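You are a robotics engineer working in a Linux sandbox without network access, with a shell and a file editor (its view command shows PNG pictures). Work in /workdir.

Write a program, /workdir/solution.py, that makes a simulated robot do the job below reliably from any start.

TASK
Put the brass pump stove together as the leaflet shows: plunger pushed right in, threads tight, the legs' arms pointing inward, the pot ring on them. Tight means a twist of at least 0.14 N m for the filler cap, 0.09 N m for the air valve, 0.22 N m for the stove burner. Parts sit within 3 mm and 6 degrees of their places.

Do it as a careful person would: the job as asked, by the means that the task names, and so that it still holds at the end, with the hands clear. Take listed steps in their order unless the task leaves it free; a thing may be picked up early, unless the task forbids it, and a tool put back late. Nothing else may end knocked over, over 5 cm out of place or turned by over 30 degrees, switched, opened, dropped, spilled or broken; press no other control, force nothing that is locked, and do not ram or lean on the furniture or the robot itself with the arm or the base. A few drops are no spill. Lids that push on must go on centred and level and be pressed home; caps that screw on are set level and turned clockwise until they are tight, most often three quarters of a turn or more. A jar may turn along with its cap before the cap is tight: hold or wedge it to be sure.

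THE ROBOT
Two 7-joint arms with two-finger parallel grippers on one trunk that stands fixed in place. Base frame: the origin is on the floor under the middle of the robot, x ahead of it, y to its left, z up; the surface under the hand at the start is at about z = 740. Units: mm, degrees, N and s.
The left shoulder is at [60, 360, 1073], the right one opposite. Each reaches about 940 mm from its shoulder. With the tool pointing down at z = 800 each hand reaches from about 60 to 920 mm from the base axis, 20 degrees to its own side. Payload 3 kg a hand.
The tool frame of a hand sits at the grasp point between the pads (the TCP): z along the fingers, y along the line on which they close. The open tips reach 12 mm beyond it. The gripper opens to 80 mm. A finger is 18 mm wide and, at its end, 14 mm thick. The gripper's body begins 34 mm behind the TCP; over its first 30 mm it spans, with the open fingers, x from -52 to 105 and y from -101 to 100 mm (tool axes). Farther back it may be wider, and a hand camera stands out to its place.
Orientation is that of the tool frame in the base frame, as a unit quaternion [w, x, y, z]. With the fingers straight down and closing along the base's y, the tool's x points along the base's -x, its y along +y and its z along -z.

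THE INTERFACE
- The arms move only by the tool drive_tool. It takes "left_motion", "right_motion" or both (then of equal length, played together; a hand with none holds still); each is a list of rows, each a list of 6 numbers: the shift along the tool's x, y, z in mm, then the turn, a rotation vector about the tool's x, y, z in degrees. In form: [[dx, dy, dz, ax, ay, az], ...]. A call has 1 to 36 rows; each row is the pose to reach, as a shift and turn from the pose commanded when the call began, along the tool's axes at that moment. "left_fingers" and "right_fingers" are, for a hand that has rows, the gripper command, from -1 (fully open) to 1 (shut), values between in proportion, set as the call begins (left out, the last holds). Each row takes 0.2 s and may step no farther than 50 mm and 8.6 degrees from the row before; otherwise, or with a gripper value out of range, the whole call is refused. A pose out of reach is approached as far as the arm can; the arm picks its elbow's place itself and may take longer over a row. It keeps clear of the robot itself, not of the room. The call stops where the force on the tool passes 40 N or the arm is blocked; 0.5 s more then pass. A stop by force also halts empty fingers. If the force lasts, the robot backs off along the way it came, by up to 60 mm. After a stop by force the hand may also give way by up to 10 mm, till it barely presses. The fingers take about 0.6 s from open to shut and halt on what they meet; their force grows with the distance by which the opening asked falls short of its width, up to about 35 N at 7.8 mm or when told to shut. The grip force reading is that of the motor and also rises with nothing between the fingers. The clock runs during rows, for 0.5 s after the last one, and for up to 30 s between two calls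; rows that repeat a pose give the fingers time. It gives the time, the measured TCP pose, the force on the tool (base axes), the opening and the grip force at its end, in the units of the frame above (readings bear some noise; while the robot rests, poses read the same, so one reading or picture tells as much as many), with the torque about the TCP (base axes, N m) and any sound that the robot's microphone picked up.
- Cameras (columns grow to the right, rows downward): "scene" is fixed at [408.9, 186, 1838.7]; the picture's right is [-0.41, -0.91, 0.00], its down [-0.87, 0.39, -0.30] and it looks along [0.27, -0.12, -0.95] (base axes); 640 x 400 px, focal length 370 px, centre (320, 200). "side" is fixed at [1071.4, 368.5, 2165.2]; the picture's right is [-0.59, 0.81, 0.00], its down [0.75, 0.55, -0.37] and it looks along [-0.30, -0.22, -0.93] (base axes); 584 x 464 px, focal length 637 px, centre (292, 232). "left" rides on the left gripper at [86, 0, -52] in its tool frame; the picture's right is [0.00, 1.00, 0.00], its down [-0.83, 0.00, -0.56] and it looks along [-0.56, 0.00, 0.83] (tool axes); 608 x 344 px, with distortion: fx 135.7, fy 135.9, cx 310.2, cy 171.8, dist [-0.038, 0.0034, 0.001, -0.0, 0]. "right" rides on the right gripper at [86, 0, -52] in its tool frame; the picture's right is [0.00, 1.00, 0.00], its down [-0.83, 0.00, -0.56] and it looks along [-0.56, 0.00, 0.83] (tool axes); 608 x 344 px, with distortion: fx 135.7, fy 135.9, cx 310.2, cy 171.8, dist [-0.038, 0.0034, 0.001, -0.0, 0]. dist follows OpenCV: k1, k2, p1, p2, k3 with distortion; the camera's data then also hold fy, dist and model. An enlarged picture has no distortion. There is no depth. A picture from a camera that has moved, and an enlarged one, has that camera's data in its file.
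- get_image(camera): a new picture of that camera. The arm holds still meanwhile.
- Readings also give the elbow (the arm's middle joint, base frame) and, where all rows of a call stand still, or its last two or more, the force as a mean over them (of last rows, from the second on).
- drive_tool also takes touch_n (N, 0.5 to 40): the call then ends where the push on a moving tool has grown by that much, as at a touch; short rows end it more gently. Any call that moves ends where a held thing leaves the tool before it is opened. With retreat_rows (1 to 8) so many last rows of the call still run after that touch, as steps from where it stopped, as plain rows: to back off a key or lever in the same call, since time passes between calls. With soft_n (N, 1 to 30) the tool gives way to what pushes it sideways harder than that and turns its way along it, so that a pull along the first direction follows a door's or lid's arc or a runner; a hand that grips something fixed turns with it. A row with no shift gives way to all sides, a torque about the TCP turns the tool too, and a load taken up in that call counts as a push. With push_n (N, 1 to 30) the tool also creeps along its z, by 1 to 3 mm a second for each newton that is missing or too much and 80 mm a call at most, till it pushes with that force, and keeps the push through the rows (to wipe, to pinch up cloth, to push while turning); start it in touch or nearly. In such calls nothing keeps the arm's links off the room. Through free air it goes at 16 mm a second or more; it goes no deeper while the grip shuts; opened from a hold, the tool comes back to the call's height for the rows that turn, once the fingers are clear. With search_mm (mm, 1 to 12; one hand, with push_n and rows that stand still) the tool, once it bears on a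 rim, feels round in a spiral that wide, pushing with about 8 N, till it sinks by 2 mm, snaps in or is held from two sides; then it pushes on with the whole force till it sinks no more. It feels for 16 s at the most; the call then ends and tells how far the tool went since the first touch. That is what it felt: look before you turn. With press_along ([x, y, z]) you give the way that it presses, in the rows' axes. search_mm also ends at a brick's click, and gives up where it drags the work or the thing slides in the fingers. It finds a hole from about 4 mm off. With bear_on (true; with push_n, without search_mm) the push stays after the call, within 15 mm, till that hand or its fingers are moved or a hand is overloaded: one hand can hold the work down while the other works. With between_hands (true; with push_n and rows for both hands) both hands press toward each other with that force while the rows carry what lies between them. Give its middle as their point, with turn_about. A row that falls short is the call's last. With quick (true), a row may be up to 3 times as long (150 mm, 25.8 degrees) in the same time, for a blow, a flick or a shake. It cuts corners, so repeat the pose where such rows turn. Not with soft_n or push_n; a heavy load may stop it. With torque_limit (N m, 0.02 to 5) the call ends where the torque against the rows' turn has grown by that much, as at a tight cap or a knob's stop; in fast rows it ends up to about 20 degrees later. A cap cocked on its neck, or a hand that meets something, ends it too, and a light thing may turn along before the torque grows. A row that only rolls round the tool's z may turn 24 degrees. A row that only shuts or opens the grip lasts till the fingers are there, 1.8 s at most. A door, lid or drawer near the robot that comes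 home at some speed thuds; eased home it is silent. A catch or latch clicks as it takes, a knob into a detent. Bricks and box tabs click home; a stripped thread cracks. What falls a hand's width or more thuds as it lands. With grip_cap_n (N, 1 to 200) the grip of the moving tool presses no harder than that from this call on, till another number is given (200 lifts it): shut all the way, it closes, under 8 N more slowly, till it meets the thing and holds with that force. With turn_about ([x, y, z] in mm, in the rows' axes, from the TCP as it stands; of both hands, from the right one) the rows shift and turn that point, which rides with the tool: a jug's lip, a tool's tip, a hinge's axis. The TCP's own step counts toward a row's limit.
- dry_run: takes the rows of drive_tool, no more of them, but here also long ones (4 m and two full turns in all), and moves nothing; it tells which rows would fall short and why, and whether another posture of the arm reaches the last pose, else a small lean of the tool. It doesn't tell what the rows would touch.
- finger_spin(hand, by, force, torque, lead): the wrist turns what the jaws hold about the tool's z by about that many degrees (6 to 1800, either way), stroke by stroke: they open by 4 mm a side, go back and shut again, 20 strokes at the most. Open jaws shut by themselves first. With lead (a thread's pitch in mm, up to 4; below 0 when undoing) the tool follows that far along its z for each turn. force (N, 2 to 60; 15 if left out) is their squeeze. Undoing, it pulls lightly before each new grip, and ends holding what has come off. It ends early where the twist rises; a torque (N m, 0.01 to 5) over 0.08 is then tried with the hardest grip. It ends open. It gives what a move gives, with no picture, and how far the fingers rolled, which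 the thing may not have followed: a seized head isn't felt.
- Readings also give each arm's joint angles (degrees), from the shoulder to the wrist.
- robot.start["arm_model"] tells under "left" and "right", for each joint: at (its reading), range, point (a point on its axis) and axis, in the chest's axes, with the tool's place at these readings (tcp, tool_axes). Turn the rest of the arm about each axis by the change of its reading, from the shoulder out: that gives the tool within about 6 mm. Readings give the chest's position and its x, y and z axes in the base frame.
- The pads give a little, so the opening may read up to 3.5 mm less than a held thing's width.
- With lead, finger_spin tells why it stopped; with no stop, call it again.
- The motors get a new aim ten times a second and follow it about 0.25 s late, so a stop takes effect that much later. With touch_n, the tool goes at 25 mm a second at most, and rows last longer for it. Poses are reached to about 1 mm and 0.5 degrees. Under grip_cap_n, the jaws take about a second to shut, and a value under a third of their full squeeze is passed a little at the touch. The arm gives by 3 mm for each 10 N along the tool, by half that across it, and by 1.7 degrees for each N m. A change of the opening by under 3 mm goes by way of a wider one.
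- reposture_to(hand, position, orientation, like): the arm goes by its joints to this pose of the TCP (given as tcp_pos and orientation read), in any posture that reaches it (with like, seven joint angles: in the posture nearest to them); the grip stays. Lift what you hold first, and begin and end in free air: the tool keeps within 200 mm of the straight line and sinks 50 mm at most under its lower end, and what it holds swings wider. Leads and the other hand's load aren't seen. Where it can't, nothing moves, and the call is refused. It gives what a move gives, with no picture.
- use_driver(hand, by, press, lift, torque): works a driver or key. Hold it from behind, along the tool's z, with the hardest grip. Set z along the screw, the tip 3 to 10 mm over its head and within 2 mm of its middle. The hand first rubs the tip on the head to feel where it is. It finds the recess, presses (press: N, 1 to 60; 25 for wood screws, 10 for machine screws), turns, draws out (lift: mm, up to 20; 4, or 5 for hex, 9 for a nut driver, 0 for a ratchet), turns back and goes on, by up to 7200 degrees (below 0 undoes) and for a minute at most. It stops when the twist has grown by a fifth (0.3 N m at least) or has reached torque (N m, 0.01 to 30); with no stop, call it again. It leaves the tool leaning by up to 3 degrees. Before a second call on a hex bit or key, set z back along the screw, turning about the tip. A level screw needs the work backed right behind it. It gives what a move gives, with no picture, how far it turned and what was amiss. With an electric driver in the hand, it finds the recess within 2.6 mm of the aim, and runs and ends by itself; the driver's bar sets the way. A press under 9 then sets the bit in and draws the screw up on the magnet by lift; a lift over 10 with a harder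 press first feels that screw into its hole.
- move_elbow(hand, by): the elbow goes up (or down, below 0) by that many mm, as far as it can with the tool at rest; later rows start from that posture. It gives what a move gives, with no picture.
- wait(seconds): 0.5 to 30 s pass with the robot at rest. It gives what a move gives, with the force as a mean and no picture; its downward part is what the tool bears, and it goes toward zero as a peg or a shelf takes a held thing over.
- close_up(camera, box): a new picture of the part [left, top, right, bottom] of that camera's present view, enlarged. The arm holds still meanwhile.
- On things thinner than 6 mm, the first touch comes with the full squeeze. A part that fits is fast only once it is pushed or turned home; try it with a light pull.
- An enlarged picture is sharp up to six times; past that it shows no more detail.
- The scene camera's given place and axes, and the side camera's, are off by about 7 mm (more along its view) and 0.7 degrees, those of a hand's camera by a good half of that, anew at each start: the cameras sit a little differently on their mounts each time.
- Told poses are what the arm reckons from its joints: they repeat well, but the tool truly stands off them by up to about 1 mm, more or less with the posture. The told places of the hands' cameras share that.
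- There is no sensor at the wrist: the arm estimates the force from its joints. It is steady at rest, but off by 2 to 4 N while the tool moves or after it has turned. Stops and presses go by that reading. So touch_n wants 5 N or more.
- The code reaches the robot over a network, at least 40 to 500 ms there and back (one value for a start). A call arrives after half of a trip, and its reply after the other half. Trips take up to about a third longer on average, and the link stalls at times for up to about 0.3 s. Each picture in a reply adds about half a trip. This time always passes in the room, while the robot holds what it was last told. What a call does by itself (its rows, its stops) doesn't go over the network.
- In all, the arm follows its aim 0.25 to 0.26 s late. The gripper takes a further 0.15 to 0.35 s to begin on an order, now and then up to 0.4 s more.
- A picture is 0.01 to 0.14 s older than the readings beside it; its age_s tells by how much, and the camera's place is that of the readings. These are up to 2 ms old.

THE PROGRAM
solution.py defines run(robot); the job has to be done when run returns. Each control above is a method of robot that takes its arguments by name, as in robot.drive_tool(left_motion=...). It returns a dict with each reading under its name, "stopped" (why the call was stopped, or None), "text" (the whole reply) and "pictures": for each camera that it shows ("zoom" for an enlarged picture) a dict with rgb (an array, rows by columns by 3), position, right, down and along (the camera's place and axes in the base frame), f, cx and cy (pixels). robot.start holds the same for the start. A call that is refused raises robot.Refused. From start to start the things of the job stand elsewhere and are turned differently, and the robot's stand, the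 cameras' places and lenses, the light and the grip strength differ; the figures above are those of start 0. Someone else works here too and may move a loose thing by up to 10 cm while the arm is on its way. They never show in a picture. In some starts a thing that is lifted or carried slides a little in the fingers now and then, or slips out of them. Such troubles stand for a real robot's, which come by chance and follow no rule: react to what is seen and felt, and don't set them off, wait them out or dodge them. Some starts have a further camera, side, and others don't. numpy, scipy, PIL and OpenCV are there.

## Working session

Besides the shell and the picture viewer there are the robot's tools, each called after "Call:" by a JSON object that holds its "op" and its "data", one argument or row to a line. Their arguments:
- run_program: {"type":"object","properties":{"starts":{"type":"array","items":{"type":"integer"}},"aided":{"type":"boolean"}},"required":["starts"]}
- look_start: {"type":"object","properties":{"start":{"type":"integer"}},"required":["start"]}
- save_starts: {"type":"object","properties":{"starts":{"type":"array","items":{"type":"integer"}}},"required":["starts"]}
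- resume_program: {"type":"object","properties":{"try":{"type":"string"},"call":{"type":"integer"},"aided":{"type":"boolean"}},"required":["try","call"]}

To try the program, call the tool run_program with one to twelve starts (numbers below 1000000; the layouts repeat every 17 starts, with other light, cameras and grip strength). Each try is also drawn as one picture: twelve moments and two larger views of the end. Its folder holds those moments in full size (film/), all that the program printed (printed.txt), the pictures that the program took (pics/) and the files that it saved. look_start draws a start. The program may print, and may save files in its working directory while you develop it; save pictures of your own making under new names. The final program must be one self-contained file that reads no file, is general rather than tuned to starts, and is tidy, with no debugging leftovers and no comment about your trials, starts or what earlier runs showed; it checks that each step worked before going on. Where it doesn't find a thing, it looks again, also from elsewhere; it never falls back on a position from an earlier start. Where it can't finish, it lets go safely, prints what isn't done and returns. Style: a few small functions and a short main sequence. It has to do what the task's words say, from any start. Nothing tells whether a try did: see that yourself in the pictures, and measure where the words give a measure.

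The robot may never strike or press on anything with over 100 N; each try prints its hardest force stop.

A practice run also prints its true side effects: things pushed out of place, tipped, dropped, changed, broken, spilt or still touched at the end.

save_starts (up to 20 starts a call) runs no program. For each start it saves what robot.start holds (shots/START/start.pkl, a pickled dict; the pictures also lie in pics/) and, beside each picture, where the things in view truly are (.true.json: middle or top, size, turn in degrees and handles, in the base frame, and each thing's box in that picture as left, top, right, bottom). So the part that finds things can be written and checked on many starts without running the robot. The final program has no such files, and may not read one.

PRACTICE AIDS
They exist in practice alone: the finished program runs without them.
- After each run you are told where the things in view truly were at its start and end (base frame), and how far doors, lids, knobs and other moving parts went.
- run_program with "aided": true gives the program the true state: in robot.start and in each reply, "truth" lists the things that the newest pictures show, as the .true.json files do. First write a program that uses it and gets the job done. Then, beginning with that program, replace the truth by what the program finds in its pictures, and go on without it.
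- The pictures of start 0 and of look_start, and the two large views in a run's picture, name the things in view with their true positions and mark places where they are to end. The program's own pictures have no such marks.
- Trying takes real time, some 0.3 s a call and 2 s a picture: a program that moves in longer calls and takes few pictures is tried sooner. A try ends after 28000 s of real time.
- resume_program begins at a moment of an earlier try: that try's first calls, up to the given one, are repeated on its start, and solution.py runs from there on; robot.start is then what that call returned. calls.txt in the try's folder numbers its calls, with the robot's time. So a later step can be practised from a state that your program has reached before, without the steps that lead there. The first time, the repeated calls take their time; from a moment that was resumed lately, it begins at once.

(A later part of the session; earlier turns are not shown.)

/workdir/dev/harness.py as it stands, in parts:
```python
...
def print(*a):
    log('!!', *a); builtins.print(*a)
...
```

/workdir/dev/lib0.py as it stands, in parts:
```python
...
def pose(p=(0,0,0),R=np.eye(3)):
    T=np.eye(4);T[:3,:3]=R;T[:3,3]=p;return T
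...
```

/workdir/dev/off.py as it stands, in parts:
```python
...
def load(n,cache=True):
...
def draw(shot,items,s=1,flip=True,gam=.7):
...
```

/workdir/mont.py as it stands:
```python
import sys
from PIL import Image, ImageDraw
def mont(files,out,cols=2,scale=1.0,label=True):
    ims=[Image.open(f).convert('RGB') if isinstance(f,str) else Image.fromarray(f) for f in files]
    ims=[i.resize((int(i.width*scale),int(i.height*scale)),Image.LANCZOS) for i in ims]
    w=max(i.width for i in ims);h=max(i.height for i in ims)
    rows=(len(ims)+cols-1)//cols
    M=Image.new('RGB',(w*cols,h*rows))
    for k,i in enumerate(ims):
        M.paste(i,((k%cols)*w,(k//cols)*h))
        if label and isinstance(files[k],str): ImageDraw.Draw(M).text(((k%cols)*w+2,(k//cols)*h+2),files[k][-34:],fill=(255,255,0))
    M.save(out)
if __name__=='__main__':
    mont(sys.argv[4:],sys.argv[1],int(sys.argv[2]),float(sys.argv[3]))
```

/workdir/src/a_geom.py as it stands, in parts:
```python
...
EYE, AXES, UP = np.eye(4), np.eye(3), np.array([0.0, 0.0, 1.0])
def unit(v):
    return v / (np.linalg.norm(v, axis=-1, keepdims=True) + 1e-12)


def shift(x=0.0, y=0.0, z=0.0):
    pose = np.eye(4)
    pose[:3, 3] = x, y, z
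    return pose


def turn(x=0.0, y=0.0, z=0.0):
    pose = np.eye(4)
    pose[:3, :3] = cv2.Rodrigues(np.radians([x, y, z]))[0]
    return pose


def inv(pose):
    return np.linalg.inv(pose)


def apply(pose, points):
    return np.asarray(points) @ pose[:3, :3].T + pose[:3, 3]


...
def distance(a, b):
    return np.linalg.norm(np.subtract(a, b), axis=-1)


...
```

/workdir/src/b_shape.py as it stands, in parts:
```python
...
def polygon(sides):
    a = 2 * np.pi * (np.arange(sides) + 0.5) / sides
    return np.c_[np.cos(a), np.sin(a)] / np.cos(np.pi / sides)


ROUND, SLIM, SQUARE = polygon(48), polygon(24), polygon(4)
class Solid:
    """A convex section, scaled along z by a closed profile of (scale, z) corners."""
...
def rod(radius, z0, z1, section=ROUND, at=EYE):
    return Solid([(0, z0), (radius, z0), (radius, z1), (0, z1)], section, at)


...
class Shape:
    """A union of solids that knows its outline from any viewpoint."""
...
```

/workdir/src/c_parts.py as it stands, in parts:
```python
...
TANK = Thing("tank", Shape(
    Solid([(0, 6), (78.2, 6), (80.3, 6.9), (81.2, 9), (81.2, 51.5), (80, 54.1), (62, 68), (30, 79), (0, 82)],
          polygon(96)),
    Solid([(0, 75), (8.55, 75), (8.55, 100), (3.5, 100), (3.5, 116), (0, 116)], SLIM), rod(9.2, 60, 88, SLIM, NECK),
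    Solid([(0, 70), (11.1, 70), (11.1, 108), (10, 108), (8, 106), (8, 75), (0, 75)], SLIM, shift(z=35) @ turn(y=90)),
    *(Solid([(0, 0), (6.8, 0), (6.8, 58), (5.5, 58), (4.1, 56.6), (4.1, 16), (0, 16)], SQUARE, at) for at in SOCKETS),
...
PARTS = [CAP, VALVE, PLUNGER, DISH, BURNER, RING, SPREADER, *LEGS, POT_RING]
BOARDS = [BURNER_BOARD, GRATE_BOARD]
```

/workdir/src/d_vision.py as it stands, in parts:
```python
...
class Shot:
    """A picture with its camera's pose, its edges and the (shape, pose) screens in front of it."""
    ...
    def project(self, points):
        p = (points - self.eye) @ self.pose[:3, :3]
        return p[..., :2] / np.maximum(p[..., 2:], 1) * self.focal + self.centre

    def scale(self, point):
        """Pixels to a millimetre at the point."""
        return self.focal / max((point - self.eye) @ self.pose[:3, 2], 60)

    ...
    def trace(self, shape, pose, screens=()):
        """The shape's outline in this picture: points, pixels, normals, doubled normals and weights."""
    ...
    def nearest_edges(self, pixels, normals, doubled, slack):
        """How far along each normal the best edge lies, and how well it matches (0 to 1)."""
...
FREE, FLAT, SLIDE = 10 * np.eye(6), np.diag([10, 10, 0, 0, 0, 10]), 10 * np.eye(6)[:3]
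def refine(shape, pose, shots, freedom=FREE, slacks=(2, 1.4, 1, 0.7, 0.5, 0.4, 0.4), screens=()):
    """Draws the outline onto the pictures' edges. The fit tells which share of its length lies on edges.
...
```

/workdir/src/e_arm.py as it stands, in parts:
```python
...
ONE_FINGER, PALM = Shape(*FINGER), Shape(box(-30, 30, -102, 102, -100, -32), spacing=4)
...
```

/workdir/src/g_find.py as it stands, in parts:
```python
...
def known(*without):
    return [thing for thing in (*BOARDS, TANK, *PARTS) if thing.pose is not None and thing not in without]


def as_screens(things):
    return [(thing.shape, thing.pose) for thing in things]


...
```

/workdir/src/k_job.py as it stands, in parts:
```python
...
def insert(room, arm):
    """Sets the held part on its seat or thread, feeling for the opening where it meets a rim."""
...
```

```bash
cd /workdir; cat runs/021_start1/log.txt | sed 's/  */ /g; s/\[ /[/g' | cut -c1-130 | head -125
```

```text
#57 49s inspect tank True sh 0.53/0.53/0.47 [777.9 104.1 798. ] tilt0 yaw-108 d0 ERR[1.9 5.1 0. ] tilt 0/0 yaw-0.2
#61 58s inspect pot ring True sh 0.69/0.69/0.65 [777.3 392.3 764.9] tilt180 yaw36 d3 ERR[0.3 0.3 -3.1] tilt 180/0 yaw15.1
#66 72s inspect flame ring True sh 0.70/0.70/0.31 [742.2 -172.7 761. ] tilt0 yaw0 d2 ERR[0.2 -0.7 -0. ] tilt 0/0
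#71 86s inspect spirit dish True sh 0.74/0.74/0.47 [645.4 366.5 758. ] tilt0 yaw-0 d0 ERR[0.4 -0.5 -0. ] tilt 0/0
#76 98s inspect burner True sh 0.59/0.58/0.20 [644.2 -313.4 785.9] tilt0 yaw-0 d0 ERR[0.2 -1.4 -0.1] tilt 0/0
#80 107s inspect flame spreader True sh 0.67/0.67/0.32 [826.9 -114.2 760.5] tilt0 yaw-0 d1 ERR[-0.1 -1.2 0.5] tilt 0/0
#85 120s inspect filler cap True sh 0.65/0.65/0.34 [572.2 356.3 751. ] tilt0 yaw-0 d1 ERR[0.2 -0.7 0. ] tilt 0/0
#89 130s inspect air valve False sh 0.26/0.19/0.17 [541.2 478.6 744.3] tilt104 yaw0 d0 ERR[-212.8 -25.4 -21.7] tilt 104/0 yaw10.1
#94 140s inspect air valve False sh 0.10/0.09/0.08 [540.4 -410.6 747.1] tilt70 yaw-180 d0 ERR[-213.6 -914.6 -18.9] tilt 70/0 yaw10
#99 151s inspect air valve True sh 0.71/0.71/0.30 [754.2 503.9 765.8] tilt0 yaw-10 d3 ERR[0.2 -0.1 -0.2] tilt 0/0 yaw0.2
#99 151s STEP place_tank tank cpu44 real157
#99 151s take tank left [-0. -0. -33.2] at [-0. -0. 97.] open33 cost0.0
#102 159s sight tank sh 0.43/0.43 d [-0. 0.1 0. ] [0. 0. 0.] ERR[1.8 5.3 0. ] tilt 0/0 yaw-0.2
#104 164s width 17.9
#108 174s lower short 0.2 [-0. -0.3 -15.2] F [-1.4, 3.2, -3.8]
#115 184s inspect tank True sh 0.58/0.58/0.58 [659.1 60. 798. ] tilt0 yaw-92 d0 ERR[0.1 5. 0. ] tilt 0/0 yaw0.3
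#115 184s STEP fit_part filler cap cpu47 real181
#115 184s take filler cap left [0. -0. -0.3] at [-0. 0. 12.6] open38 cost4.9
#118 193s sight filler cap sh 0.60/0.60 d [0.1 0.1 0. ] [-0. 0. -0.3] ERR[0.3 -0.6 0. ] tilt 0/0
#120 197s width 29.1
#123 203s sight_load filler cap sh 0.60/0.60 d [0.1 -0.1 0.2] [0.7 1.3 -0. ] ERR[0.7 -0.8 -0.2] tilt 1/0
#124 203s sight tank sh 0.31/0.31 d [0.6 -0.2 0. ] [0. 0. 0.2] ERR[0.7 4.8 0. ] tilt 0/0 yaw0.5
#126 208s stop stopped in row 10 (left hand): the force on the tool changed by as much as 
#126 208s lower short 4.3 [-0.8 -1.6 -31.3] F [-1.0, -0.7, 2.8]
#130 213s sight tank sh 0.36/0.36 d [-0.3 -0.2 0. ] [0. 0. -0.] ERR[0.4 4.6 0. ] tilt 0/0 yaw0.5
#131 213s check_seat filler cap sh 0.56/0.56 d [-0.1 -0.2 -0.3] [0.1 -0.2 -0.3] ERR[0.5 -0. -0.5] tilt 0/0
#131 213s seat [4. 0.3 0.3]
#132 214s turned 0 twist 0.01 w 80.1
#134 218s sight tank sh 0.43/0.43 d [-0.3 -0. 0. ] [0. 0. -0.1] ERR[0.1 4.5 0. ] tilt 0/0 yaw0.5
#139 228s turned 140 twist -0.01 w 29.1
#141 230s sight tank sh 0.37/0.37 d [0.2 -0.1 0. ] [0. 0. -0.1] ERR[0.4 4.4 0. ] tilt 0/0 yaw0.4
#145 236s turned 279 twist -0.14 w 29.1
#147 238s sight tank sh 0.38/0.38 d [0. -0. 0.] [0. 0. 0.1] ERR[0.4 4.4 0. ] tilt 0/0 yaw-0.5
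#151 245s turned 418 twist 0.03 w 29.4
#153 248s sight tank sh 0.38/0.38 d [-0. -0.1 0. ] [-0. 0. 0.] ERR[0.3 5.3 0. ] tilt 0/0 yaw-0.5
#157 254s turned 558 twist 0.05 w 29.1
#159 256s sight tank sh 0.34/0.34 d [-0.1 -0. 0. ] [-0. 0. -0.] ERR[0.2 4.3 0. ] tilt 0/0 yaw-0.6
#163 263s turned 698 twist 0.07 w 29.4
#165 266s sight tank sh 0.35/0.35 d [0.1 0.2 0. ] [0. -0. -0.] ERR[0.3 4.5 0. ] tilt 0/0 yaw0.4
#169 273s turned 838 twist -0.21 w 29.4
#171 275s sight tank sh 0.37/0.37 d [0. -0.1 0. ] [0. 0. -0.1] ERR[0.3 5.4 0. ] tilt 0/0 yaw0.4
#175 282s turned 978 twist -0.04 w 29.1
#177 284s sight tank sh 0.38/0.38 d [-0.2 -0.1 0. ] [0. -0. 0.1] ERR[0.1 5.2 0. ] tilt 0/0 yaw0.4
#181 290s turned 1050 twist -0.09 w 29.1
#184 296s turned 1079 twist 0.23 w 29.4
#188 300s sight tank sh 0.47/0.47 d [-0.1 0. 0. ] [0. -0. -0.] ERR[-0. 5.3 0. ] tilt 0/0 yaw0.4
#189 300s check_seat filler cap sh 0.58/0.58 d [-0.1 -0. -0.8] [0.2 0.1 0.1] ERR[0.3 -0.5 -0.3] tilt 0/0
#189 300s seat [-0.8 0.1 0.2]
#189 300s STEP fit_part air valve cpu52 real296
#189 300s take air valve left [0. 0. -9.8] at [-0. 0. 25.1] open20 cost0.0
#192 307s sight air valve sh 0.62/0.62 d [0.2 0. 0. ] [-0. 0. 0.1] ERR[0.4 -0.1 -0.2] tilt 0/0 yaw0.2
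#194 312s width 3.4
#197 319s sight_load air valve sh 0.49/0.41 d [0. 0. 0.6] [-0.5 -0.7 0.1] ERR[-0.3 -0.6 -0.1] tilt 1/0 yaw-0.3
#198 319s sight tank sh 0.39/0.39 d [-0.1 0.2 0. ] [0. -0. 0.] ERR[-0.1 5.5 0. ] tilt 0/0 yaw0.5
#200 324s stop stopped in row 10 (left hand): the force on the tool changed by as much as 
#200 324s lower short 3.5 [0.7 0.9 -31.4] F [-1.4, -1.0, 1.5]
#204 329s sight tank sh 0.44/0.44 d [0. -0.2 0. ] [0. 0. 0.2] ERR[-0.1 5.3 0. ] tilt 0/0 yaw-0.4
#205 329s check_seat air valve sh 0.67/0.68 d [-0. 0. -0.5] [-0.4 0.1 -0.9] ERR[-0.1 -0.3 -0. ] tilt 0/0 yaw-1.0
#205 329s seat [2.9 0.3 0.5]
#206 331s turned 0 twist 0.09 w 79.5
#208 332s sight tank sh 0.43/0.43 d [-0.2 0.1 0. ] [0. 0. 0.] ERR[-0.4 5.4 0. ] tilt 0/0 yaw-0.4
#213 342s turned 180 twist 0.04 w 3.4
#215 345s sight tank sh 0.37/0.37 d [0.2 -0. 0. ] [0. 0. -0.] ERR[-0.1 5.4 0. ] tilt 0/0 yaw-0.4
#219 351s turned 359 twist -0.06 w 3.4
#221 354s sight tank sh 0.37/0.37 d [-0.2 0. 0. ] [-0. 0. -0.] ERR[-0.4 5.4 0. ] tilt 0/0 yaw-0.4
#225 361s turned 540 twist -0.01 w 3.4
#227 363s sight tank sh 0.39/0.39 d [0.1 0.4 0. ] [0. 0. -0.] ERR[-0.3 5.8 0. ] tilt 0/0 yaw0.5
#231 370s turned 720 twist 0.13 w 3.4
#235 374s sight tank sh 0.44/0.44 d [0.4 0.2 0. ] [0. 0. -0.3] ERR[0.2 6. 0. ] tilt 0/0 yaw0.2
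#236 374s check_seat air valve sh 0.49/0.53 d [-0.2 -0.3 2.9] [0.3 0.1 0.4] ERR[0.5 0.1 -0. ] tilt 0/0 yaw-0.6
#236 374s seat [2.9 0.3 0.4]
#236 374s !! Trouble: the air valve sits 2.9 mm and 0 degrees off its place.
#243 388s inspect tank True sh 0.56/0.56/0.39 [658.5 60. 798. ] tilt0 yaw-92 d1 ERR[-0.5 6. 0. ] tilt 0/0 yaw0.5
#247 395s inspect air valve True sh 0.67/0.03/0.00 [610.9 88.9 849.8] tilt1 yaw149 d1 ERR[-0.1 -0.1 -0.2] tilt 1/0 yaw-0.3
#248 397s turned 0 twist 0.03 w 80.1
#250 400s sight tank sh 0.41/0.41 d [0.4 -0.3 0. ] [-0. 0. 0.] ERR[-0.1 5.7 0. ] tilt 0/0 yaw0.5
#255 409s turned 180 twist 0.14 w 3.4
#259 413s sight tank sh 0.42/0.42 d [0.2 0.4 0. ] [0. 0. -0.3] ERR[0.2 6.1 0. ] tilt 0/0 yaw0.2
#260 413s check_seat air valve sh 0.49/0.54 d [-0.2 -0.4 2.9] [0.4 0.1 -0.2] ERR[0.5 0.2 0.9] tilt 0/0 yaw-0.4
#260 413s seat [2.9 0.3 0.4]
#260 413s !! Trouble: the air valve sits 2.9 mm and 0 degrees off its place.
#267 428s inspect tank True sh 0.56/0.56/0.56 [658.7 60. 798. ] tilt0 yaw-92 d1 ERR[-0.3 6. 0. ] tilt 0/0 yaw0.5
#271 434s inspect air valve True sh 0.67/0.00/0.00 [610.8 89. 849.4] tilt1 yaw148 d1 ERR[-0.2 0. 0.4] tilt 1/0 yaw0.2
#272 437s turned 0 twist 0.09 w 79.8
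#274 439s sight tank sh 0.41/0.41 d [0.2 -0.4 0. ] [0. -0. 0.] ERR[-0.2 5.6 0. ] tilt 0/0 yaw0.5
#279 448s turned 179 twist -0.02 w 3.4
#281 451s sight tank sh 0.38/0.38 d [0.1 -0.1 0. ] [-0. -0. -0.] ERR[-0.1 5.5 0. ] tilt 0/0 yaw0.5
#285 458s turned 360 twist 0.05 w 3.4
#287 460s sight tank sh 0.39/0.39 d [-0.1 0.1 0. ] [-0. -0. -0.] ERR[-0.2 5.6 0. ] tilt 0/0 yaw0.4
#291 466s turned 540 twist -0.11 w 3.4
#293 469s sight tank sh 0.39/0.39 d [0. 0.1 0. ] [-0. 0. 0.1] ERR[-0.1 5.7 0. ] tilt 0/0 yaw0.5
#297 475s turned 720 twist 0.22 w 3.4
#301 479s sight tank sh 0.44/0.44 d [0.3 0.3 0. ] [0. -0. -0.3] ERR[0.2 6. 0. ] tilt 0/0 yaw0.2
#302 479s check_seat air valve sh 0.48/0.52 d [-0.2 -0.4 2.2] [0.3 0.2 0.5] ERR[0.5 0.1 0.2] tilt 0/0 yaw-0.4
#302 479s seat [2.2 0.4 0.3]
#302 479s STEP fit_part pump plunger cpu61 real450
#302 479s take burner right [-0. -0. -15.3] at [-0. 0. 59.] open56 cost0.5
#307 497s sight burner sh 0.57/0.57 d [0.1 0.1 0. ] [-0. 0. -0.1] ERR[0.3 -1.3 -0.1] tilt 0/0
#309 502s width 39.2
#312 508s sight_load burner sh 0.47/0.25 d [0.3 0.3 0.2] [-0.4 -0.5 0. ] ERR[-0. -1.3 0.2] tilt 1/0
#314 513s stop stopped in row 9 (right hand): the force on the tool changed by as much as 
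#314 513s lower short 0.3 [0.4 0.2 -60.3] F [0.7, 0.4, 0.0]
#321 523s inspect burner True sh 0.58/0.57/0.21 [751.7 -420.5 773.9] tilt0 yaw-45 d1 ERR[-0.3 -0.5 -0.1] tilt 0/0
#321 523s take pump plunger right [0. -0. 97.1] at [0. 8.1 82.5] open38 cost18.8
#324 532s sight pump plunger sh 0.58/0.58 d [-0.4 -0.1 0. ] [0. -0. -0.1] ERR[0.2 -0.8 -0. ] tilt 90/90
#326 537s width 20.7
#329 542s sight_load pump plunger sh 0.54/0.54 d [-0.1 0.1 0.2] [0. 0. 0.1] ERR[0.1 -1. 0.2] tilt 90/90
#330 542s sight tank sh 0.15/0.17 d [0. 0. 0.] [-0. 0. 0.] ERR[0.2 6. 0. ] tilt 0/0 yaw0.2
#330 542s !! Trouble: the tank is not where it was thought to be.
#335 554s inspect tank True sh 0.54/0.54/0.31 [658.5 59.9 798. ] tilt0 yaw-92 d1 ERR[-0.5 5.9 0. ] tilt 0/0 yaw0.3
#338 564s sight_load pump plunger sh 0.54/0.54 d [-0. 0.1 -0. ] [-0. 0. 0.] ERR[-0.1 -0.6 0.8] tilt 90/90
#339 564s sight tank sh 0.14/0.16 d [0. 0. 0.] [0. 0. -0.] ERR[-0.5 5.9 0. ] tilt 0/0 yaw0.3
#339 564s !! Trouble: the tank is not where it was thought to be.
#344 575s inspect tank True sh 0.55/0.55/0.48 [658.5 59.8 798. ] tilt0 yaw-92 d0 ERR[-0.5 5.8 0. ] tilt 0/0 yaw0.4
#347 585s sight_load pump plunger sh 0.55/0.55 d [0. 0.1 -0. ] [-0. 0. 0.1] ERR[0.3 -1.3 0.7] tilt 90/90
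#348 585s sight tank sh 0.16/0.18 d [0. 0. 0.] [0. 0. -0.] ERR[-0.5 5.8 0. ] tilt 0/0 yaw0.4
#348 585s !! Trouble: the tank is not where it was thought to be.
#353 597s inspect tank True sh 0.57/0.57/0.49 [658.5 59.9 798. ] tilt0 yaw-92 d0 ERR[-0.5 5.9 0. ] tilt 0/0 yaw0.4
#356 607s sight_load pump plunger sh 0.56/0.56 d [-0.1 0. -0. ] [0.1 -0. 0.1] ERR[-0.3 -1.3 0.5] tilt 90/90
#357 607s sight tank sh 0.18/0.16 d [0. 0. 0.] [0. 0. -0.] ERR[-0.5 5.9 0. ] tilt 0/0 yaw0.4
#357 607s !! Trouble: the tank is not where it was thought to be.
#362 619s inspect tank True sh 0.57/0.57/0.39 [658.7 59.8 798. ] tilt0 yaw-92 d0 ERR[-0.3 5.8 0. ] tilt 0/0 yaw0.4
#365 629s sight_load pump plunger sh 0.56/0.56 d [0. 0.1 -0.1] [-0.1 0. -0.1] ERR[-0.1 -0.5 0.1] tilt 90/90
#366 629s sight tank sh 0.15/0.18 d [0. 0. 0.] [0. 0. 0.] ERR[-0.3 5.8 0. ] tilt 0/0 yaw0.4
#366 629s !! Trouble: the tank is not where it was thought to be.
```

```bash
cd /workdir; ls runs/021_start6/v*.jpg | tail -12 | tr '\n' ' '; grep -n "sight tank" runs/021_start6/log.txt | cut -c1-60 | head -3; cat mont.py | tail -8; python mont.py v/a.png 2 1 runs/021_start1/v0330.jpg runs/021_start1/v0124.jpg runs/021_start1/v0159.jpg runs/021_start1/v0198.jpg runs/021_start1/v0061.jpg runs/021_start1/v0115.jpg; grep -l "twist\|held" runs/01*/printed.txt runs/009*/printed.txt
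```

```text
runs/021_start6/v0120.jpg runs/021_start6/v0123.jpg runs/021_start6/v0124.jpg runs/021_start6/v0129.jpg runs/021_start6/v0132.jpg runs/021_start6/v0133.jpg runs/021_start6/v0138.jpg runs/021_start6/v0141.jpg runs/021_start6/v0142.jpg runs/021_start6/v0147.jpg runs/021_start6/v0150.jpg runs/021_start6/v0151.jpg 11:#92 159s    sight tank sh 0.38/0.38 d [0.3 0.2 0. ] [-0. 
20:#115 215s    sight tank sh 0.30/0.31 d [0. 0. 0.] [ 0.  0
24:#124 239s    sight tank sh 0.30/0.30 d [0. 0. 0.] [-0.  0
    rows=(len(ims)+cols-1)//cols
    M=Image.new('RGB',(w*cols,h*rows))
    for k,i in enumerate(ims):
        M.paste(i,((k%cols)*w,(k//cols)*h))
        if label and isinstance(files[k],str): ImageDraw.Draw(M).text(((k%cols)*w+2,(k//cols)*h+2),files[k][-34:],fill=(255,255,0))
    M.save(out)
if __name__=='__main__':
    mont(sys.argv[4:],sys.argv[1],int(sys.argv[2]),float(sys.argv[3]))
runs/010_start6/printed.txt
```

View /workdir/v/a.png

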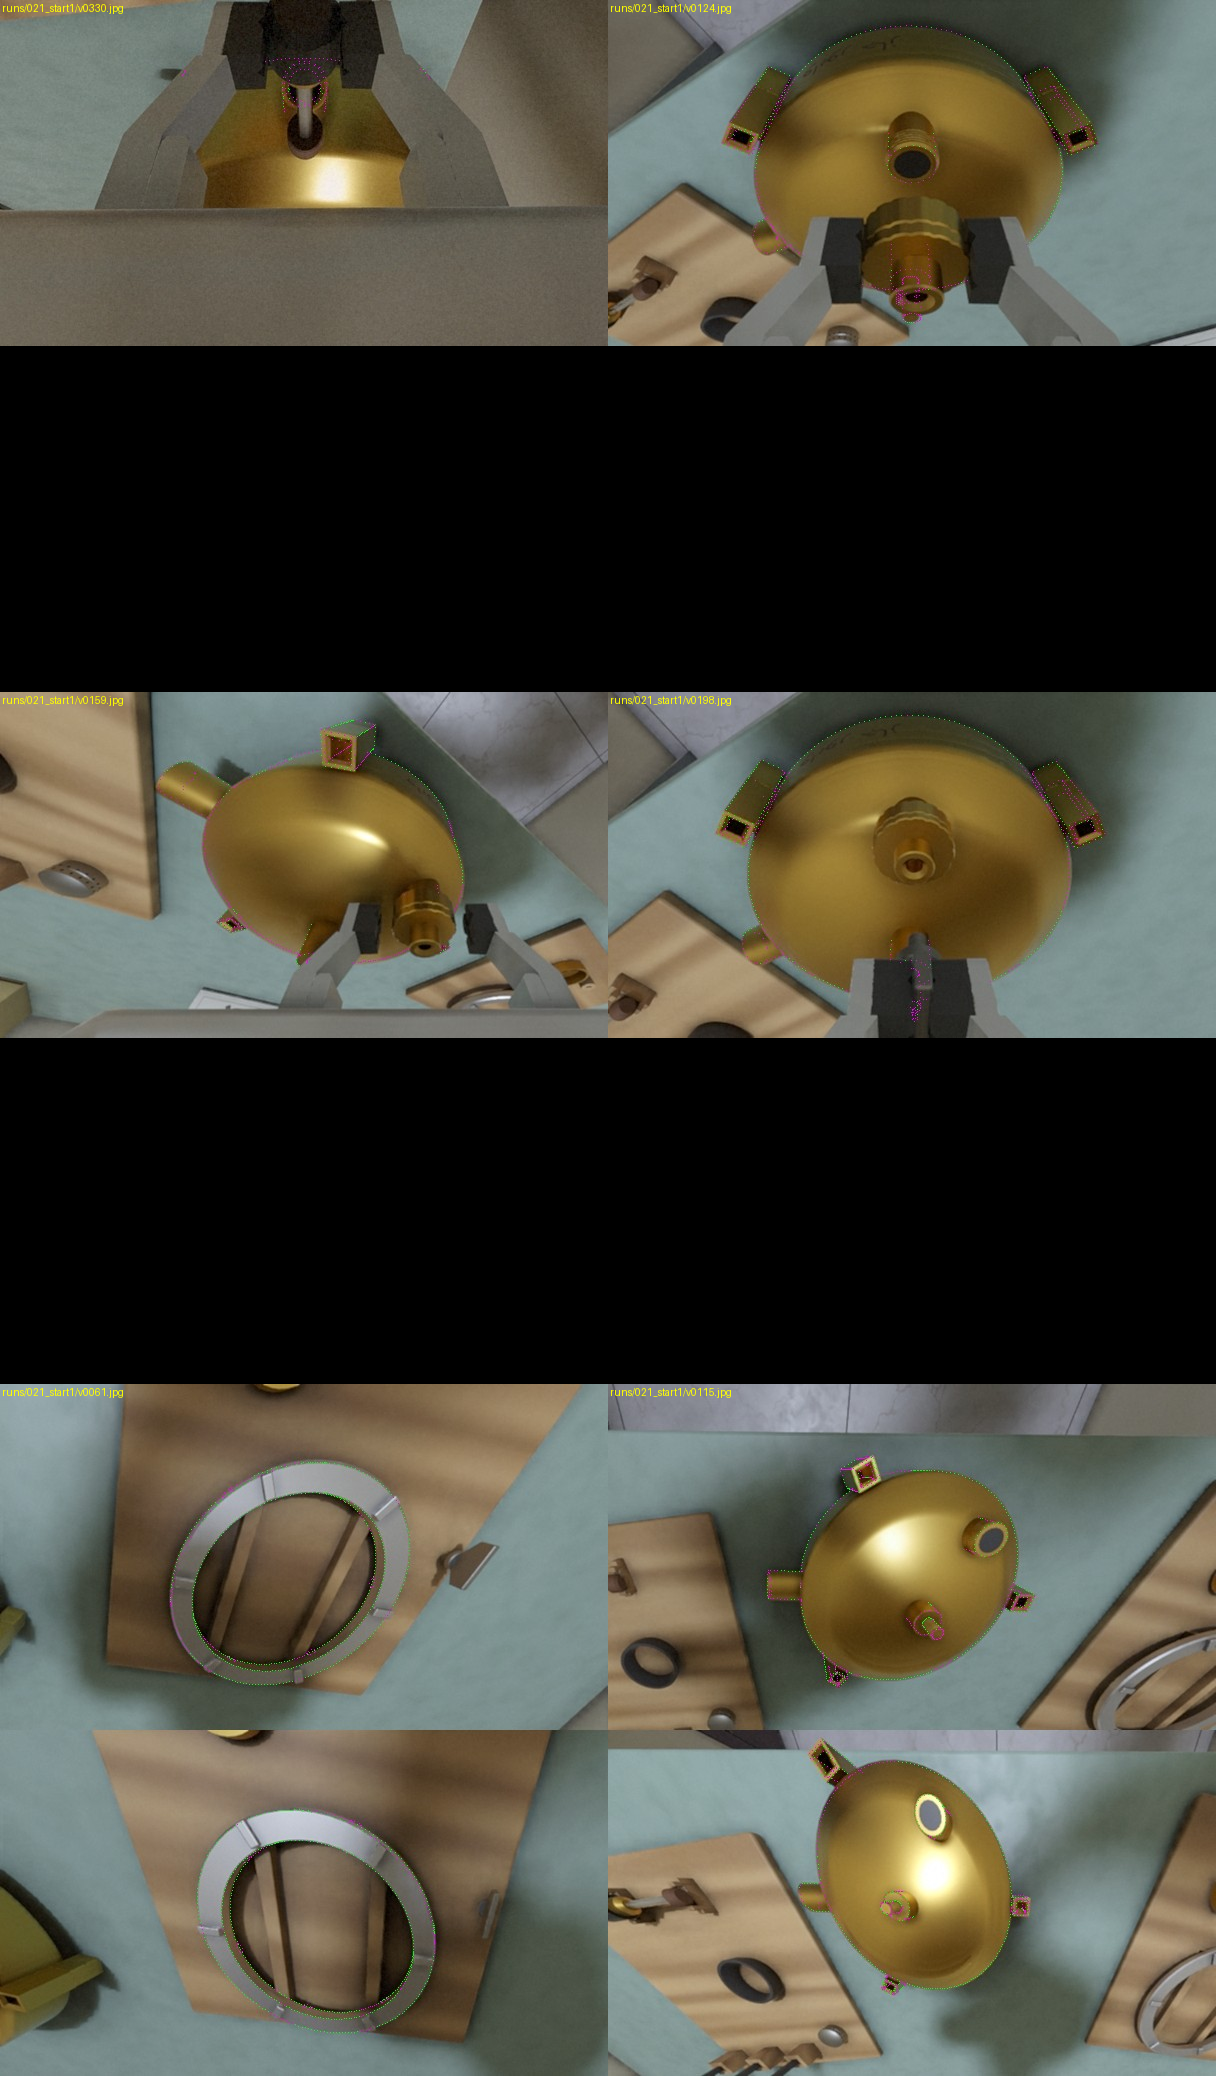

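```bash
cd /workdir; grep -n "held\|twist" runs/01[0-6]*/solution.py | cut -c1-260 | head -6; sed -n '/^def run/,$p' runs/011_start6/solution.py | cut -c1-200 | head -40; head -30 runs/011_start6/printed.txt | cut -c1-110; cat dev/fitm.py | head -30 | cut -c1-180
```

```text
def run(robot):
    b=B(robot);h='left'
    print(b.s['left_joint angles'],b.s["left joints allow a turn about the tool's z of"])
    n=np.array([810,73,828.])
    def rd(tag):
        M=np.array([b.call('wait',seconds=.5)[h+'_torque'] for _ in range(3)])
        p=b.look(h,n,80,'cap');T={t['name']:t for t in p['truth']}
        print(tag,M[:,2],M[:,2].mean().round(2),b.s[h+'_ft_force'],T['filler cap']['yaw'],T['brass stove tank']['yaw'],'%.1f'%np.degrees(np.arctan2(-b.T(h)[1,0],-b.T(h)[0,0])))
    b.call('drive_tool',left_motion=[[0,0,0,0,0,-a] for a in(20,40,60)]);rd('back')
    b.call('drive_tool',left_motion=[[0,0,0,0,0,5]]);rd('free')
    b.grip(h,0);rd('grip')
    for i in range(20):
        r=b.call('drive_tool',left_motion=[[0,0,0,0,0,2.5],[0,0,0,0,0,5]]);rd(i)
        if 'sound' in r['text'] or r['stopped']:show(b,h,'x',r)
    b.grip(h,40);rd('open')
Traceback (most recent call last):
  File "solution.py", line 57, in run
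    print(b.s['left_joint angles'],b.s["left joints allow a turn about the tool's z of"])
                                   ~~~^^^^^^^^^^^^^^^^^^^^^^^^^^^^^^^^^^^^^^^^^^^^^^^^^^
KeyError: "left joints allow a turn about the tool's z of"
from models import *
import time
np.set_printoptions(suppress=True,linewidth=200,precision=2)
N=dict(cap='filler cap',valve='air valve',dish='spirit dish',ring='flame ring',spreader='flame spreader',burner='stove burner',plunger='pump plunger',leg='stove leg',pot='pot ring'
D={s:pickle.load(open(f'/workdir/runs/005_start{s}/cal.pkl','rb')) for s in(15,12,16)}
D[11]=pickle.load(open(f'/workdir/runs/004_start11/cal.pkl','rb'))
def tpose(n,t,sh):
    c=(sh.low+sh.high)/2
    R=turn(z=t['yaw'])
    if n=='plunger':R=R@turn(x=-90)
    elif n=='leg':R=R@turn(y=-2)
    elif t['tilt']==180:R=R@turn(x=180)
    return shift(*t['centre'])@R@shift(*-c)
def fitparams(n,cases,iters=4,fix=()):
    f,d,sp=M[n];d0=dict(d);K=[k for k in d if k not in fix]
    for it in range(iters):
        sh=make(n);sl=[1,.6,.4,.3,.3,.3][it]
        Jp=[]
        for k in K:
            for e in(-1e-7,1e-7):
                P=np.concatenate([s.edges(sp) for s in f(**{**d,k:d[k]+e})])
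                if len(P)==len(sh.pieces):break
            Jp.append((P[:,0]-sh.pieces[:,0])/e)
        Jp=np.stack(Jp,1);tree=cKDTree(sh.pieces[:,0]);H=np.eye(len(K))*.3;g=np.array([d0[k]-d[k] for k in K])*.3
        for c in cases:
            c[0]=refine(sh,c[0],c[1],slacks=(sl,)*3).pose;A=[];b=[];nv=len(c[1])
            for v,s in enumerate(c[1]):
                ax=s.pose[:3,:2];T=refine(sh,c[0],[s],SLIDE,(sl,sl)).pose;off=ax.T@(T[:3,3]-c[0][:3,3]);T=shift(*ax@off)@c[0]
                pts,px,nn,dd,w=s.trace(sh,T)
                if len(px)<5:continue
```

```bash
cd /workdir; cat > solution.py <<'EOF'
import numpy as np
def run(robot):
    M=lambda r:'%5.2f'%r['left_torque'][2]
    def W():return ' '.join(M(robot.wait(seconds=.5)) for _ in range(2))
    def fingers(w):return M(robot.drive_tool(left_motion=[[0]*6],left_fingers=1-w/40,grip_cap_n=200))
    def roll(a,n):return M(robot.drive_tool(left_motion=[[0,0,0,0,0,a*(k+1)/n] for k in range(n)]))
    for a,n in((20,4),(20,4),(15,3),(10,2),(10,2),(10,2),(10,2),(10,2),(20,4)):
        print(a,'shut',fingers(0),W(),'roll',roll(a,n),W(),'open',fingers(42),W(),[t['yaw'] for t in robot.close_up(camera='left',box=[200,110,420,234])['truth'] if t['name'] in('filler cap','brass stove tank')])
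EOF
```

```text
(no output)
```

Call:
{"op": "resume_program", "data": {
  "try": "021_start1",
  "call": 178,
  "aided": true
}}

```text
start 1: the program ran to its end; ended at 384 s after 90 calls; force stops 0; side effects: ps tank is still touched; picture: runs/022_start1/film.png
truly, at the start (base frame, mm): brass stove tank middle [776.0, 99.0, 798.0], turned -108.0 degrees; pump plunger middle [661.0, -214.0, 773.0], turned -173.0 degrees; spirit dish middle [645.0, 367.0, 758.0], turned 142.0 degrees; flame ring middle [742.0, -172.0, 761.0], turned 92.0 degrees; flame spreader middle [827.0, -113.0, 760.0], turned -28.0 degrees; stove leg middle [831.0, -168.0, 838.0], turned 7.0 degrees; stove leg middle [838.0, -228.0, 838.0], turned 7.0 degrees; stove leg middle [845.0, -288.0, 838.0], turned 7.0 degrees; pot ring middle [777.0, 392.0, 768.0], turned -99.0 degrees; filler cap middle [572.0, 357.0, 751.0], turned 50.0 degrees; air valve middle [754.0, 504.0, 766.0], turned -10.0 degrees; stove burner middle [644.0, -312.0, 786.0], turned 111.0 degrees; burner board middle [754.0, -198.0, 761.0], turned -83.0 degrees; grate board middle [732.0, 399.0, 752.0], turned -99.0 degrees
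truly, at the end (base frame, mm): brass stove tank middle [659.0, 54.0, 798.0], turned -92.0 degrees; pump plunger middle [661.0, -214.0, 773.0], turned -173.0 degrees; spirit dish middle [645.0, 367.0, 758.0], turned 142.0 degrees; flame ring middle [742.0, -172.0, 761.0], turned 92.0 degrees; flame spreader middle [827.0, -113.0, 760.0], turned -28.0 degrees; stove leg middle [831.0, -168.0, 838.0], turned 7.0 degrees; stove leg middle [838.0, -228.0, 838.0], turned 7.0 degrees; stove leg middle [845.0, -288.0, 838.0], turned 7.0 degrees; pot ring middle [777.0, 392.0, 768.0], turned -99.0 degrees; filler cap middle [611.0, 89.0, 830.0], turned 19.0 degrees; air valve middle [754.0, 504.0, 766.0], turned -10.0 degrees; stove burner middle [644.0, -312.0, 786.0], turned 111.0 degrees; burner board middle [754.0, -198.0, 761.0], turned -83.0 degrees; grate board middle [732.0, 399.0, 752.0], turned -99.0 degrees
20 shut  0.31  0.24  0.11 roll  0.16  0.15  0.08 open  0.10  0.08  0.10 [-92.0, 101.0]
20 shut  0.14  0.13  0.14 roll -0.01 -0.06 -0.03 open -0.03 -0.10 -0.03 [-92.0, 81.0]
15 shut  0.06  0.06  0.07 roll  0.05  0.07  0.08 open  0.05 -0.07 -0.07 [-92.0, 66.0]
10 shut -0.08 -0.07 -0.06 roll -0.20 -0.20 -0.22 open -0.09 -0.05 -0.11 [-92.0, 56.0]
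10 shut -0.15 -0.17 -0.13 roll  0.07  0.02  0.00 open -0.08 -0.09 -0.13 [-92.0, 46.0]
10 shut -0.12 -0.14 -0.15 roll  0.03 -0.04 -0.05 open -0.14 -0.11 -0.10 [-92.0, 36.0]
10 shut -0.05 -0.02 -0.02 roll -0.10 -0.13  0.01 open -0.11 -0.16 -0.15 [-92.0, 26.0]
10 shut -0.02 -0.04 -0.06 roll  0.07  0.02  0.05 open -0.28 -0.28 -0.27 [-92.0, 19.0]
20 shut -0.26 -0.23 -0.19 roll  0.00 -0.03  0.03 open -0.24 -0.24 -0.23 [-92.0, 19.0]
```

```bash
cd /workdir; cat >> dev/off.py <<'EOF'
ALL=(*BOARDS,TANK,*PARTS)
def rec(f):
    "a record of the harness: sets all poses; gives dict with thing and shots"
    d=pickle.load(open(f if f[0]=='/' else '/workdir/runs/'+f,'rb'))
    for t,p in zip(ALL,d['poses']):t.pose,t.riders=p,()
    d['thing']=[t for t in ALL if t.name==d['name']][0]
    d['shots']=[Shot(dict(rgb=cv2.imdecode(b,1),f=f,cx=c[0]+.5,cy=c[1]+.5),p,[(PALM if k else ONE_FINGER,q) for k,q in sc]) for b,f,c,p,sc in d['shots']]
    return d
def recs(pat,name=None,tag=None):
    for f in sorted(glob.glob(f'/workdir/runs/{pat}/s[0-9]*.pkl')):
        d=pickle.load(open(f,'rb'))
        if name in(None,d['name']) and tag in(None,d['tag']):yield dict(rec(f),file=f[14:])
EOF
cat > /tmp/w.py <<'EOF'
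import sys;sys.path.insert(0,'/workdir/dev')
from off import *
R=[]
for d in recs('021*','tank'):
    for s in d['shots']:
        pts,px,n,db,w=s.trace(TANK.shape,TANK.pose,as_screens(known(TANK,*BOARDS)))
        o,m=s.nearest_edges(px,n,db,2.5);q=apply(inv(TANK.pose),pts);r=np.hypot(*q[:,:2].T)
        sg=np.sign(((px-s.project(TANK.pose[:3,3]+40*UP))*n).sum(1));sc=np.array([s.scale(p) for p in pts])
        el=np.degrees(np.arcsin(unit(s.eye-pts)[:,2]))
        R.append(np.c_[r,q[:,2],o*sg/sc,m,el])
R=np.concatenate(R)
for r,z in [(81.2,9),(81.2,51.5),(80,54.1),(62,68),(30,79)]:
    for e0 in range(10,90,10):
        k=(abs(R[:,0]-r)<.2)&(abs(R[:,1]-z)<.1)&(R[:,4]>e0)&(R[:,4]<e0+10)
        if k.sum()>30:print(r,z,e0,k.sum(),np.percentile(R[k&(R[:,3]>.3),2],[25,50,75]),R[k,3].mean().round(2))
d=rec('021_start6/s0124.pkl');e=rec('021_start1/s0159.pkl')
mont([draw(e['shots'][0],[(TANK.shape,e['after'])],2,False)[:,250:1000],draw(d['shots'][0],[(TANK.shape,d['after'])],2,False)[:,200:1000]],'/workdir/v/a.png',2,1)
EOF
OMP_NUM_THREADS=1 python /tmp/w.py
```

```text
81.2 9 50 200 [-0.06  0.45  0.65] 0.78
81.2 9 60 1201 [-0.75 -0.38  0.07] 0.76
81.2 9 70 753 [-0.69 -0.42 -0.2 ] 0.7
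81.2 9 80 227 [-0.64 -0.3  -0.14] 0.76
81.2 51.5 40 680 [0.19 0.47 0.76] 0.76
81.2 51.5 50 716 [0.21 0.52 0.84] 0.85
81.2 51.5 60 910 [0.33 0.58 0.89] 0.85
81.2 51.5 70 569 [0.03 0.18 0.42] 0.92
81.2 51.5 80 276 [-0.09  0.03  0.19] 0.92
80 54.1 30 1020 [0.42 0.64 1.01] 0.74
80 54.1 40 1418 [0.46 0.73 1.03] 0.8
80 54.1 50 1376 [0.72 1.02 1.32] 0.77
80 54.1 60 109 [0.58 0.83 1.13] 0.84
62 68 20 519 [1.03 1.35 1.51] 0.61
62 68 30 175 [0.82 1.07 1.67] 0.6
```

View /workdir/v/a.png

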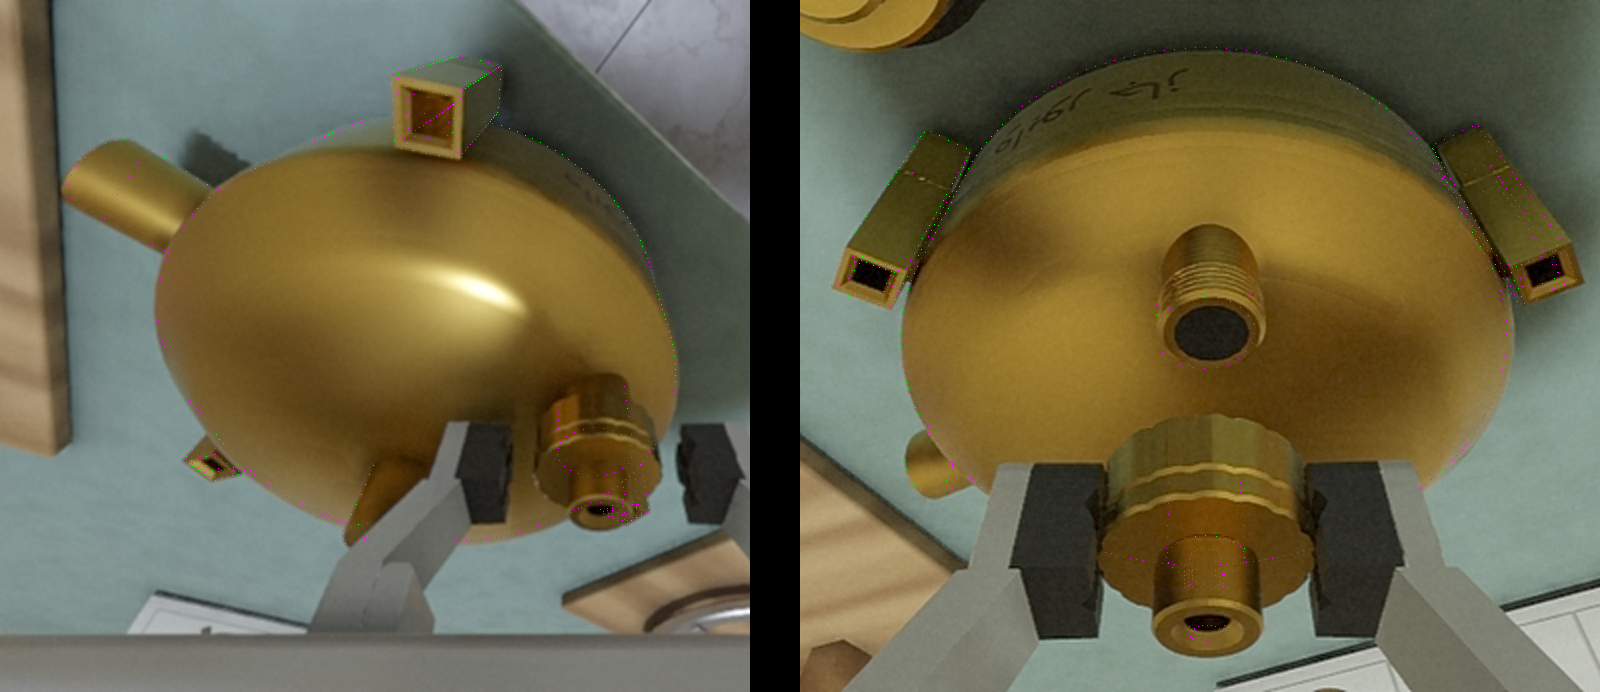

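```bash
cd /workdir; cat > dev/fittank.py <<'EOF'
from off import *
cv2.setNumThreads(1)
D=[(d['shots'],TANK.pose,as_screens(t for t in known(TANK,*BOARDS) if distance(t.middle,TANK.middle)<160)) for k,d in enumerate(recs(sys.argv[1],'tank')) if k%int(sys.argv[2])==0]
p=dict(R=81.2,zb=6,z1=51.5,r2=80,z2=54.1,z3=68,z4=79,rr=8.55,rs=3.5,rn=9.2,zn=88,dn=55.9,rt=11.1,lt=108,ds=89.7,ws=6.8,zs=58,wi=4.1,wc=5.5)
def make(R,zb,z1,r2,z2,z3,z4,rr,rs,rn,zn,dn,rt,lt,ds,ws,zs,wi,wc):
    return Shape(Solid([(0,zb),(R-3,zb),(R-.9,zb+.9),(R,zb+3),(R,z1),(r2,z2),(62,z3),(30,z4),(0,82)],polygon(96)),
    Solid([(0,75),(rr,75),(rr,100),(rs,100),(rs,116),(0,116)],SLIM),rod(rn,60,zn,SLIM,turn(z=-120)@shift(dn)),
    Solid([(0,70),(rt,70),(rt,lt),(10,lt),(8,lt-2),(8,75),(0,75)],SLIM,shift(z=35)@turn(y=90)),
    *(Solid([(0,0),(ws,0),(ws,zs),(wc,zs),(wi,zs-1.4),(wi,16),(0,16)],SQUARE,turn(z=a)@shift(ds)) for a in(60,180,300)),spacing=3)
def score(p):
    sh=make(**p);return np.mean([refine(sh,T,S,FLAT,(1,.6,.4,.4),sc).share for S,T,sc in D])
p.update(z1=52.5,z2=55.6,z3=69.4);best=score(p);print(len(D),best)
for step in(.4,.2):
    for k in p:
        for sg in(1,-1):
            moved=False
            while (s:=score(q:={**p,k:round(p[k]+sg*step,2)}))>best+2e-4:best,p,moved=s,q,True
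            if moved:break
    print(round(best,3),p,flush=True)
EOF
cd dev; OMP_NUM_THREADS=1 timeout 570 python fittank.py '021*' 3
```

```text
17 0.4596595324437949
0.542 {'R': 81.2, 'zb': 9.6, 'z1': 52.9, 'r2': 79.6, 'z2': 55.6, 'z3': 69.4, 'z4': 79, 'rr': 8.55, 'rs': 3.5, 'rn': 9.6, 'zn': 87.6, 'dn': 56.3, 'rt': 11.9, 'lt': 108, 'ds': 90.1, 'ws': 6.8, 'zs': 58.4, 'wi': 3.3, 'wc': 5.5}
0.562 {'R': 81.4, 'zb': 9.6, 'z1': 52.9, 'r2': 79.6, 'z2': 55.6, 'z3': 69.4, 'z4': 79, 'rr': 8.55, 'rs': 3.5, 'rn': 9.6, 'zn': 87.6, 'dn': 56.3, 'rt': 11.9, 'lt': 108, 'ds': 89.9, 'ws': 6.8, 'zs': 58.2, 'wi': 3.5, 'wc': 5.5}
```

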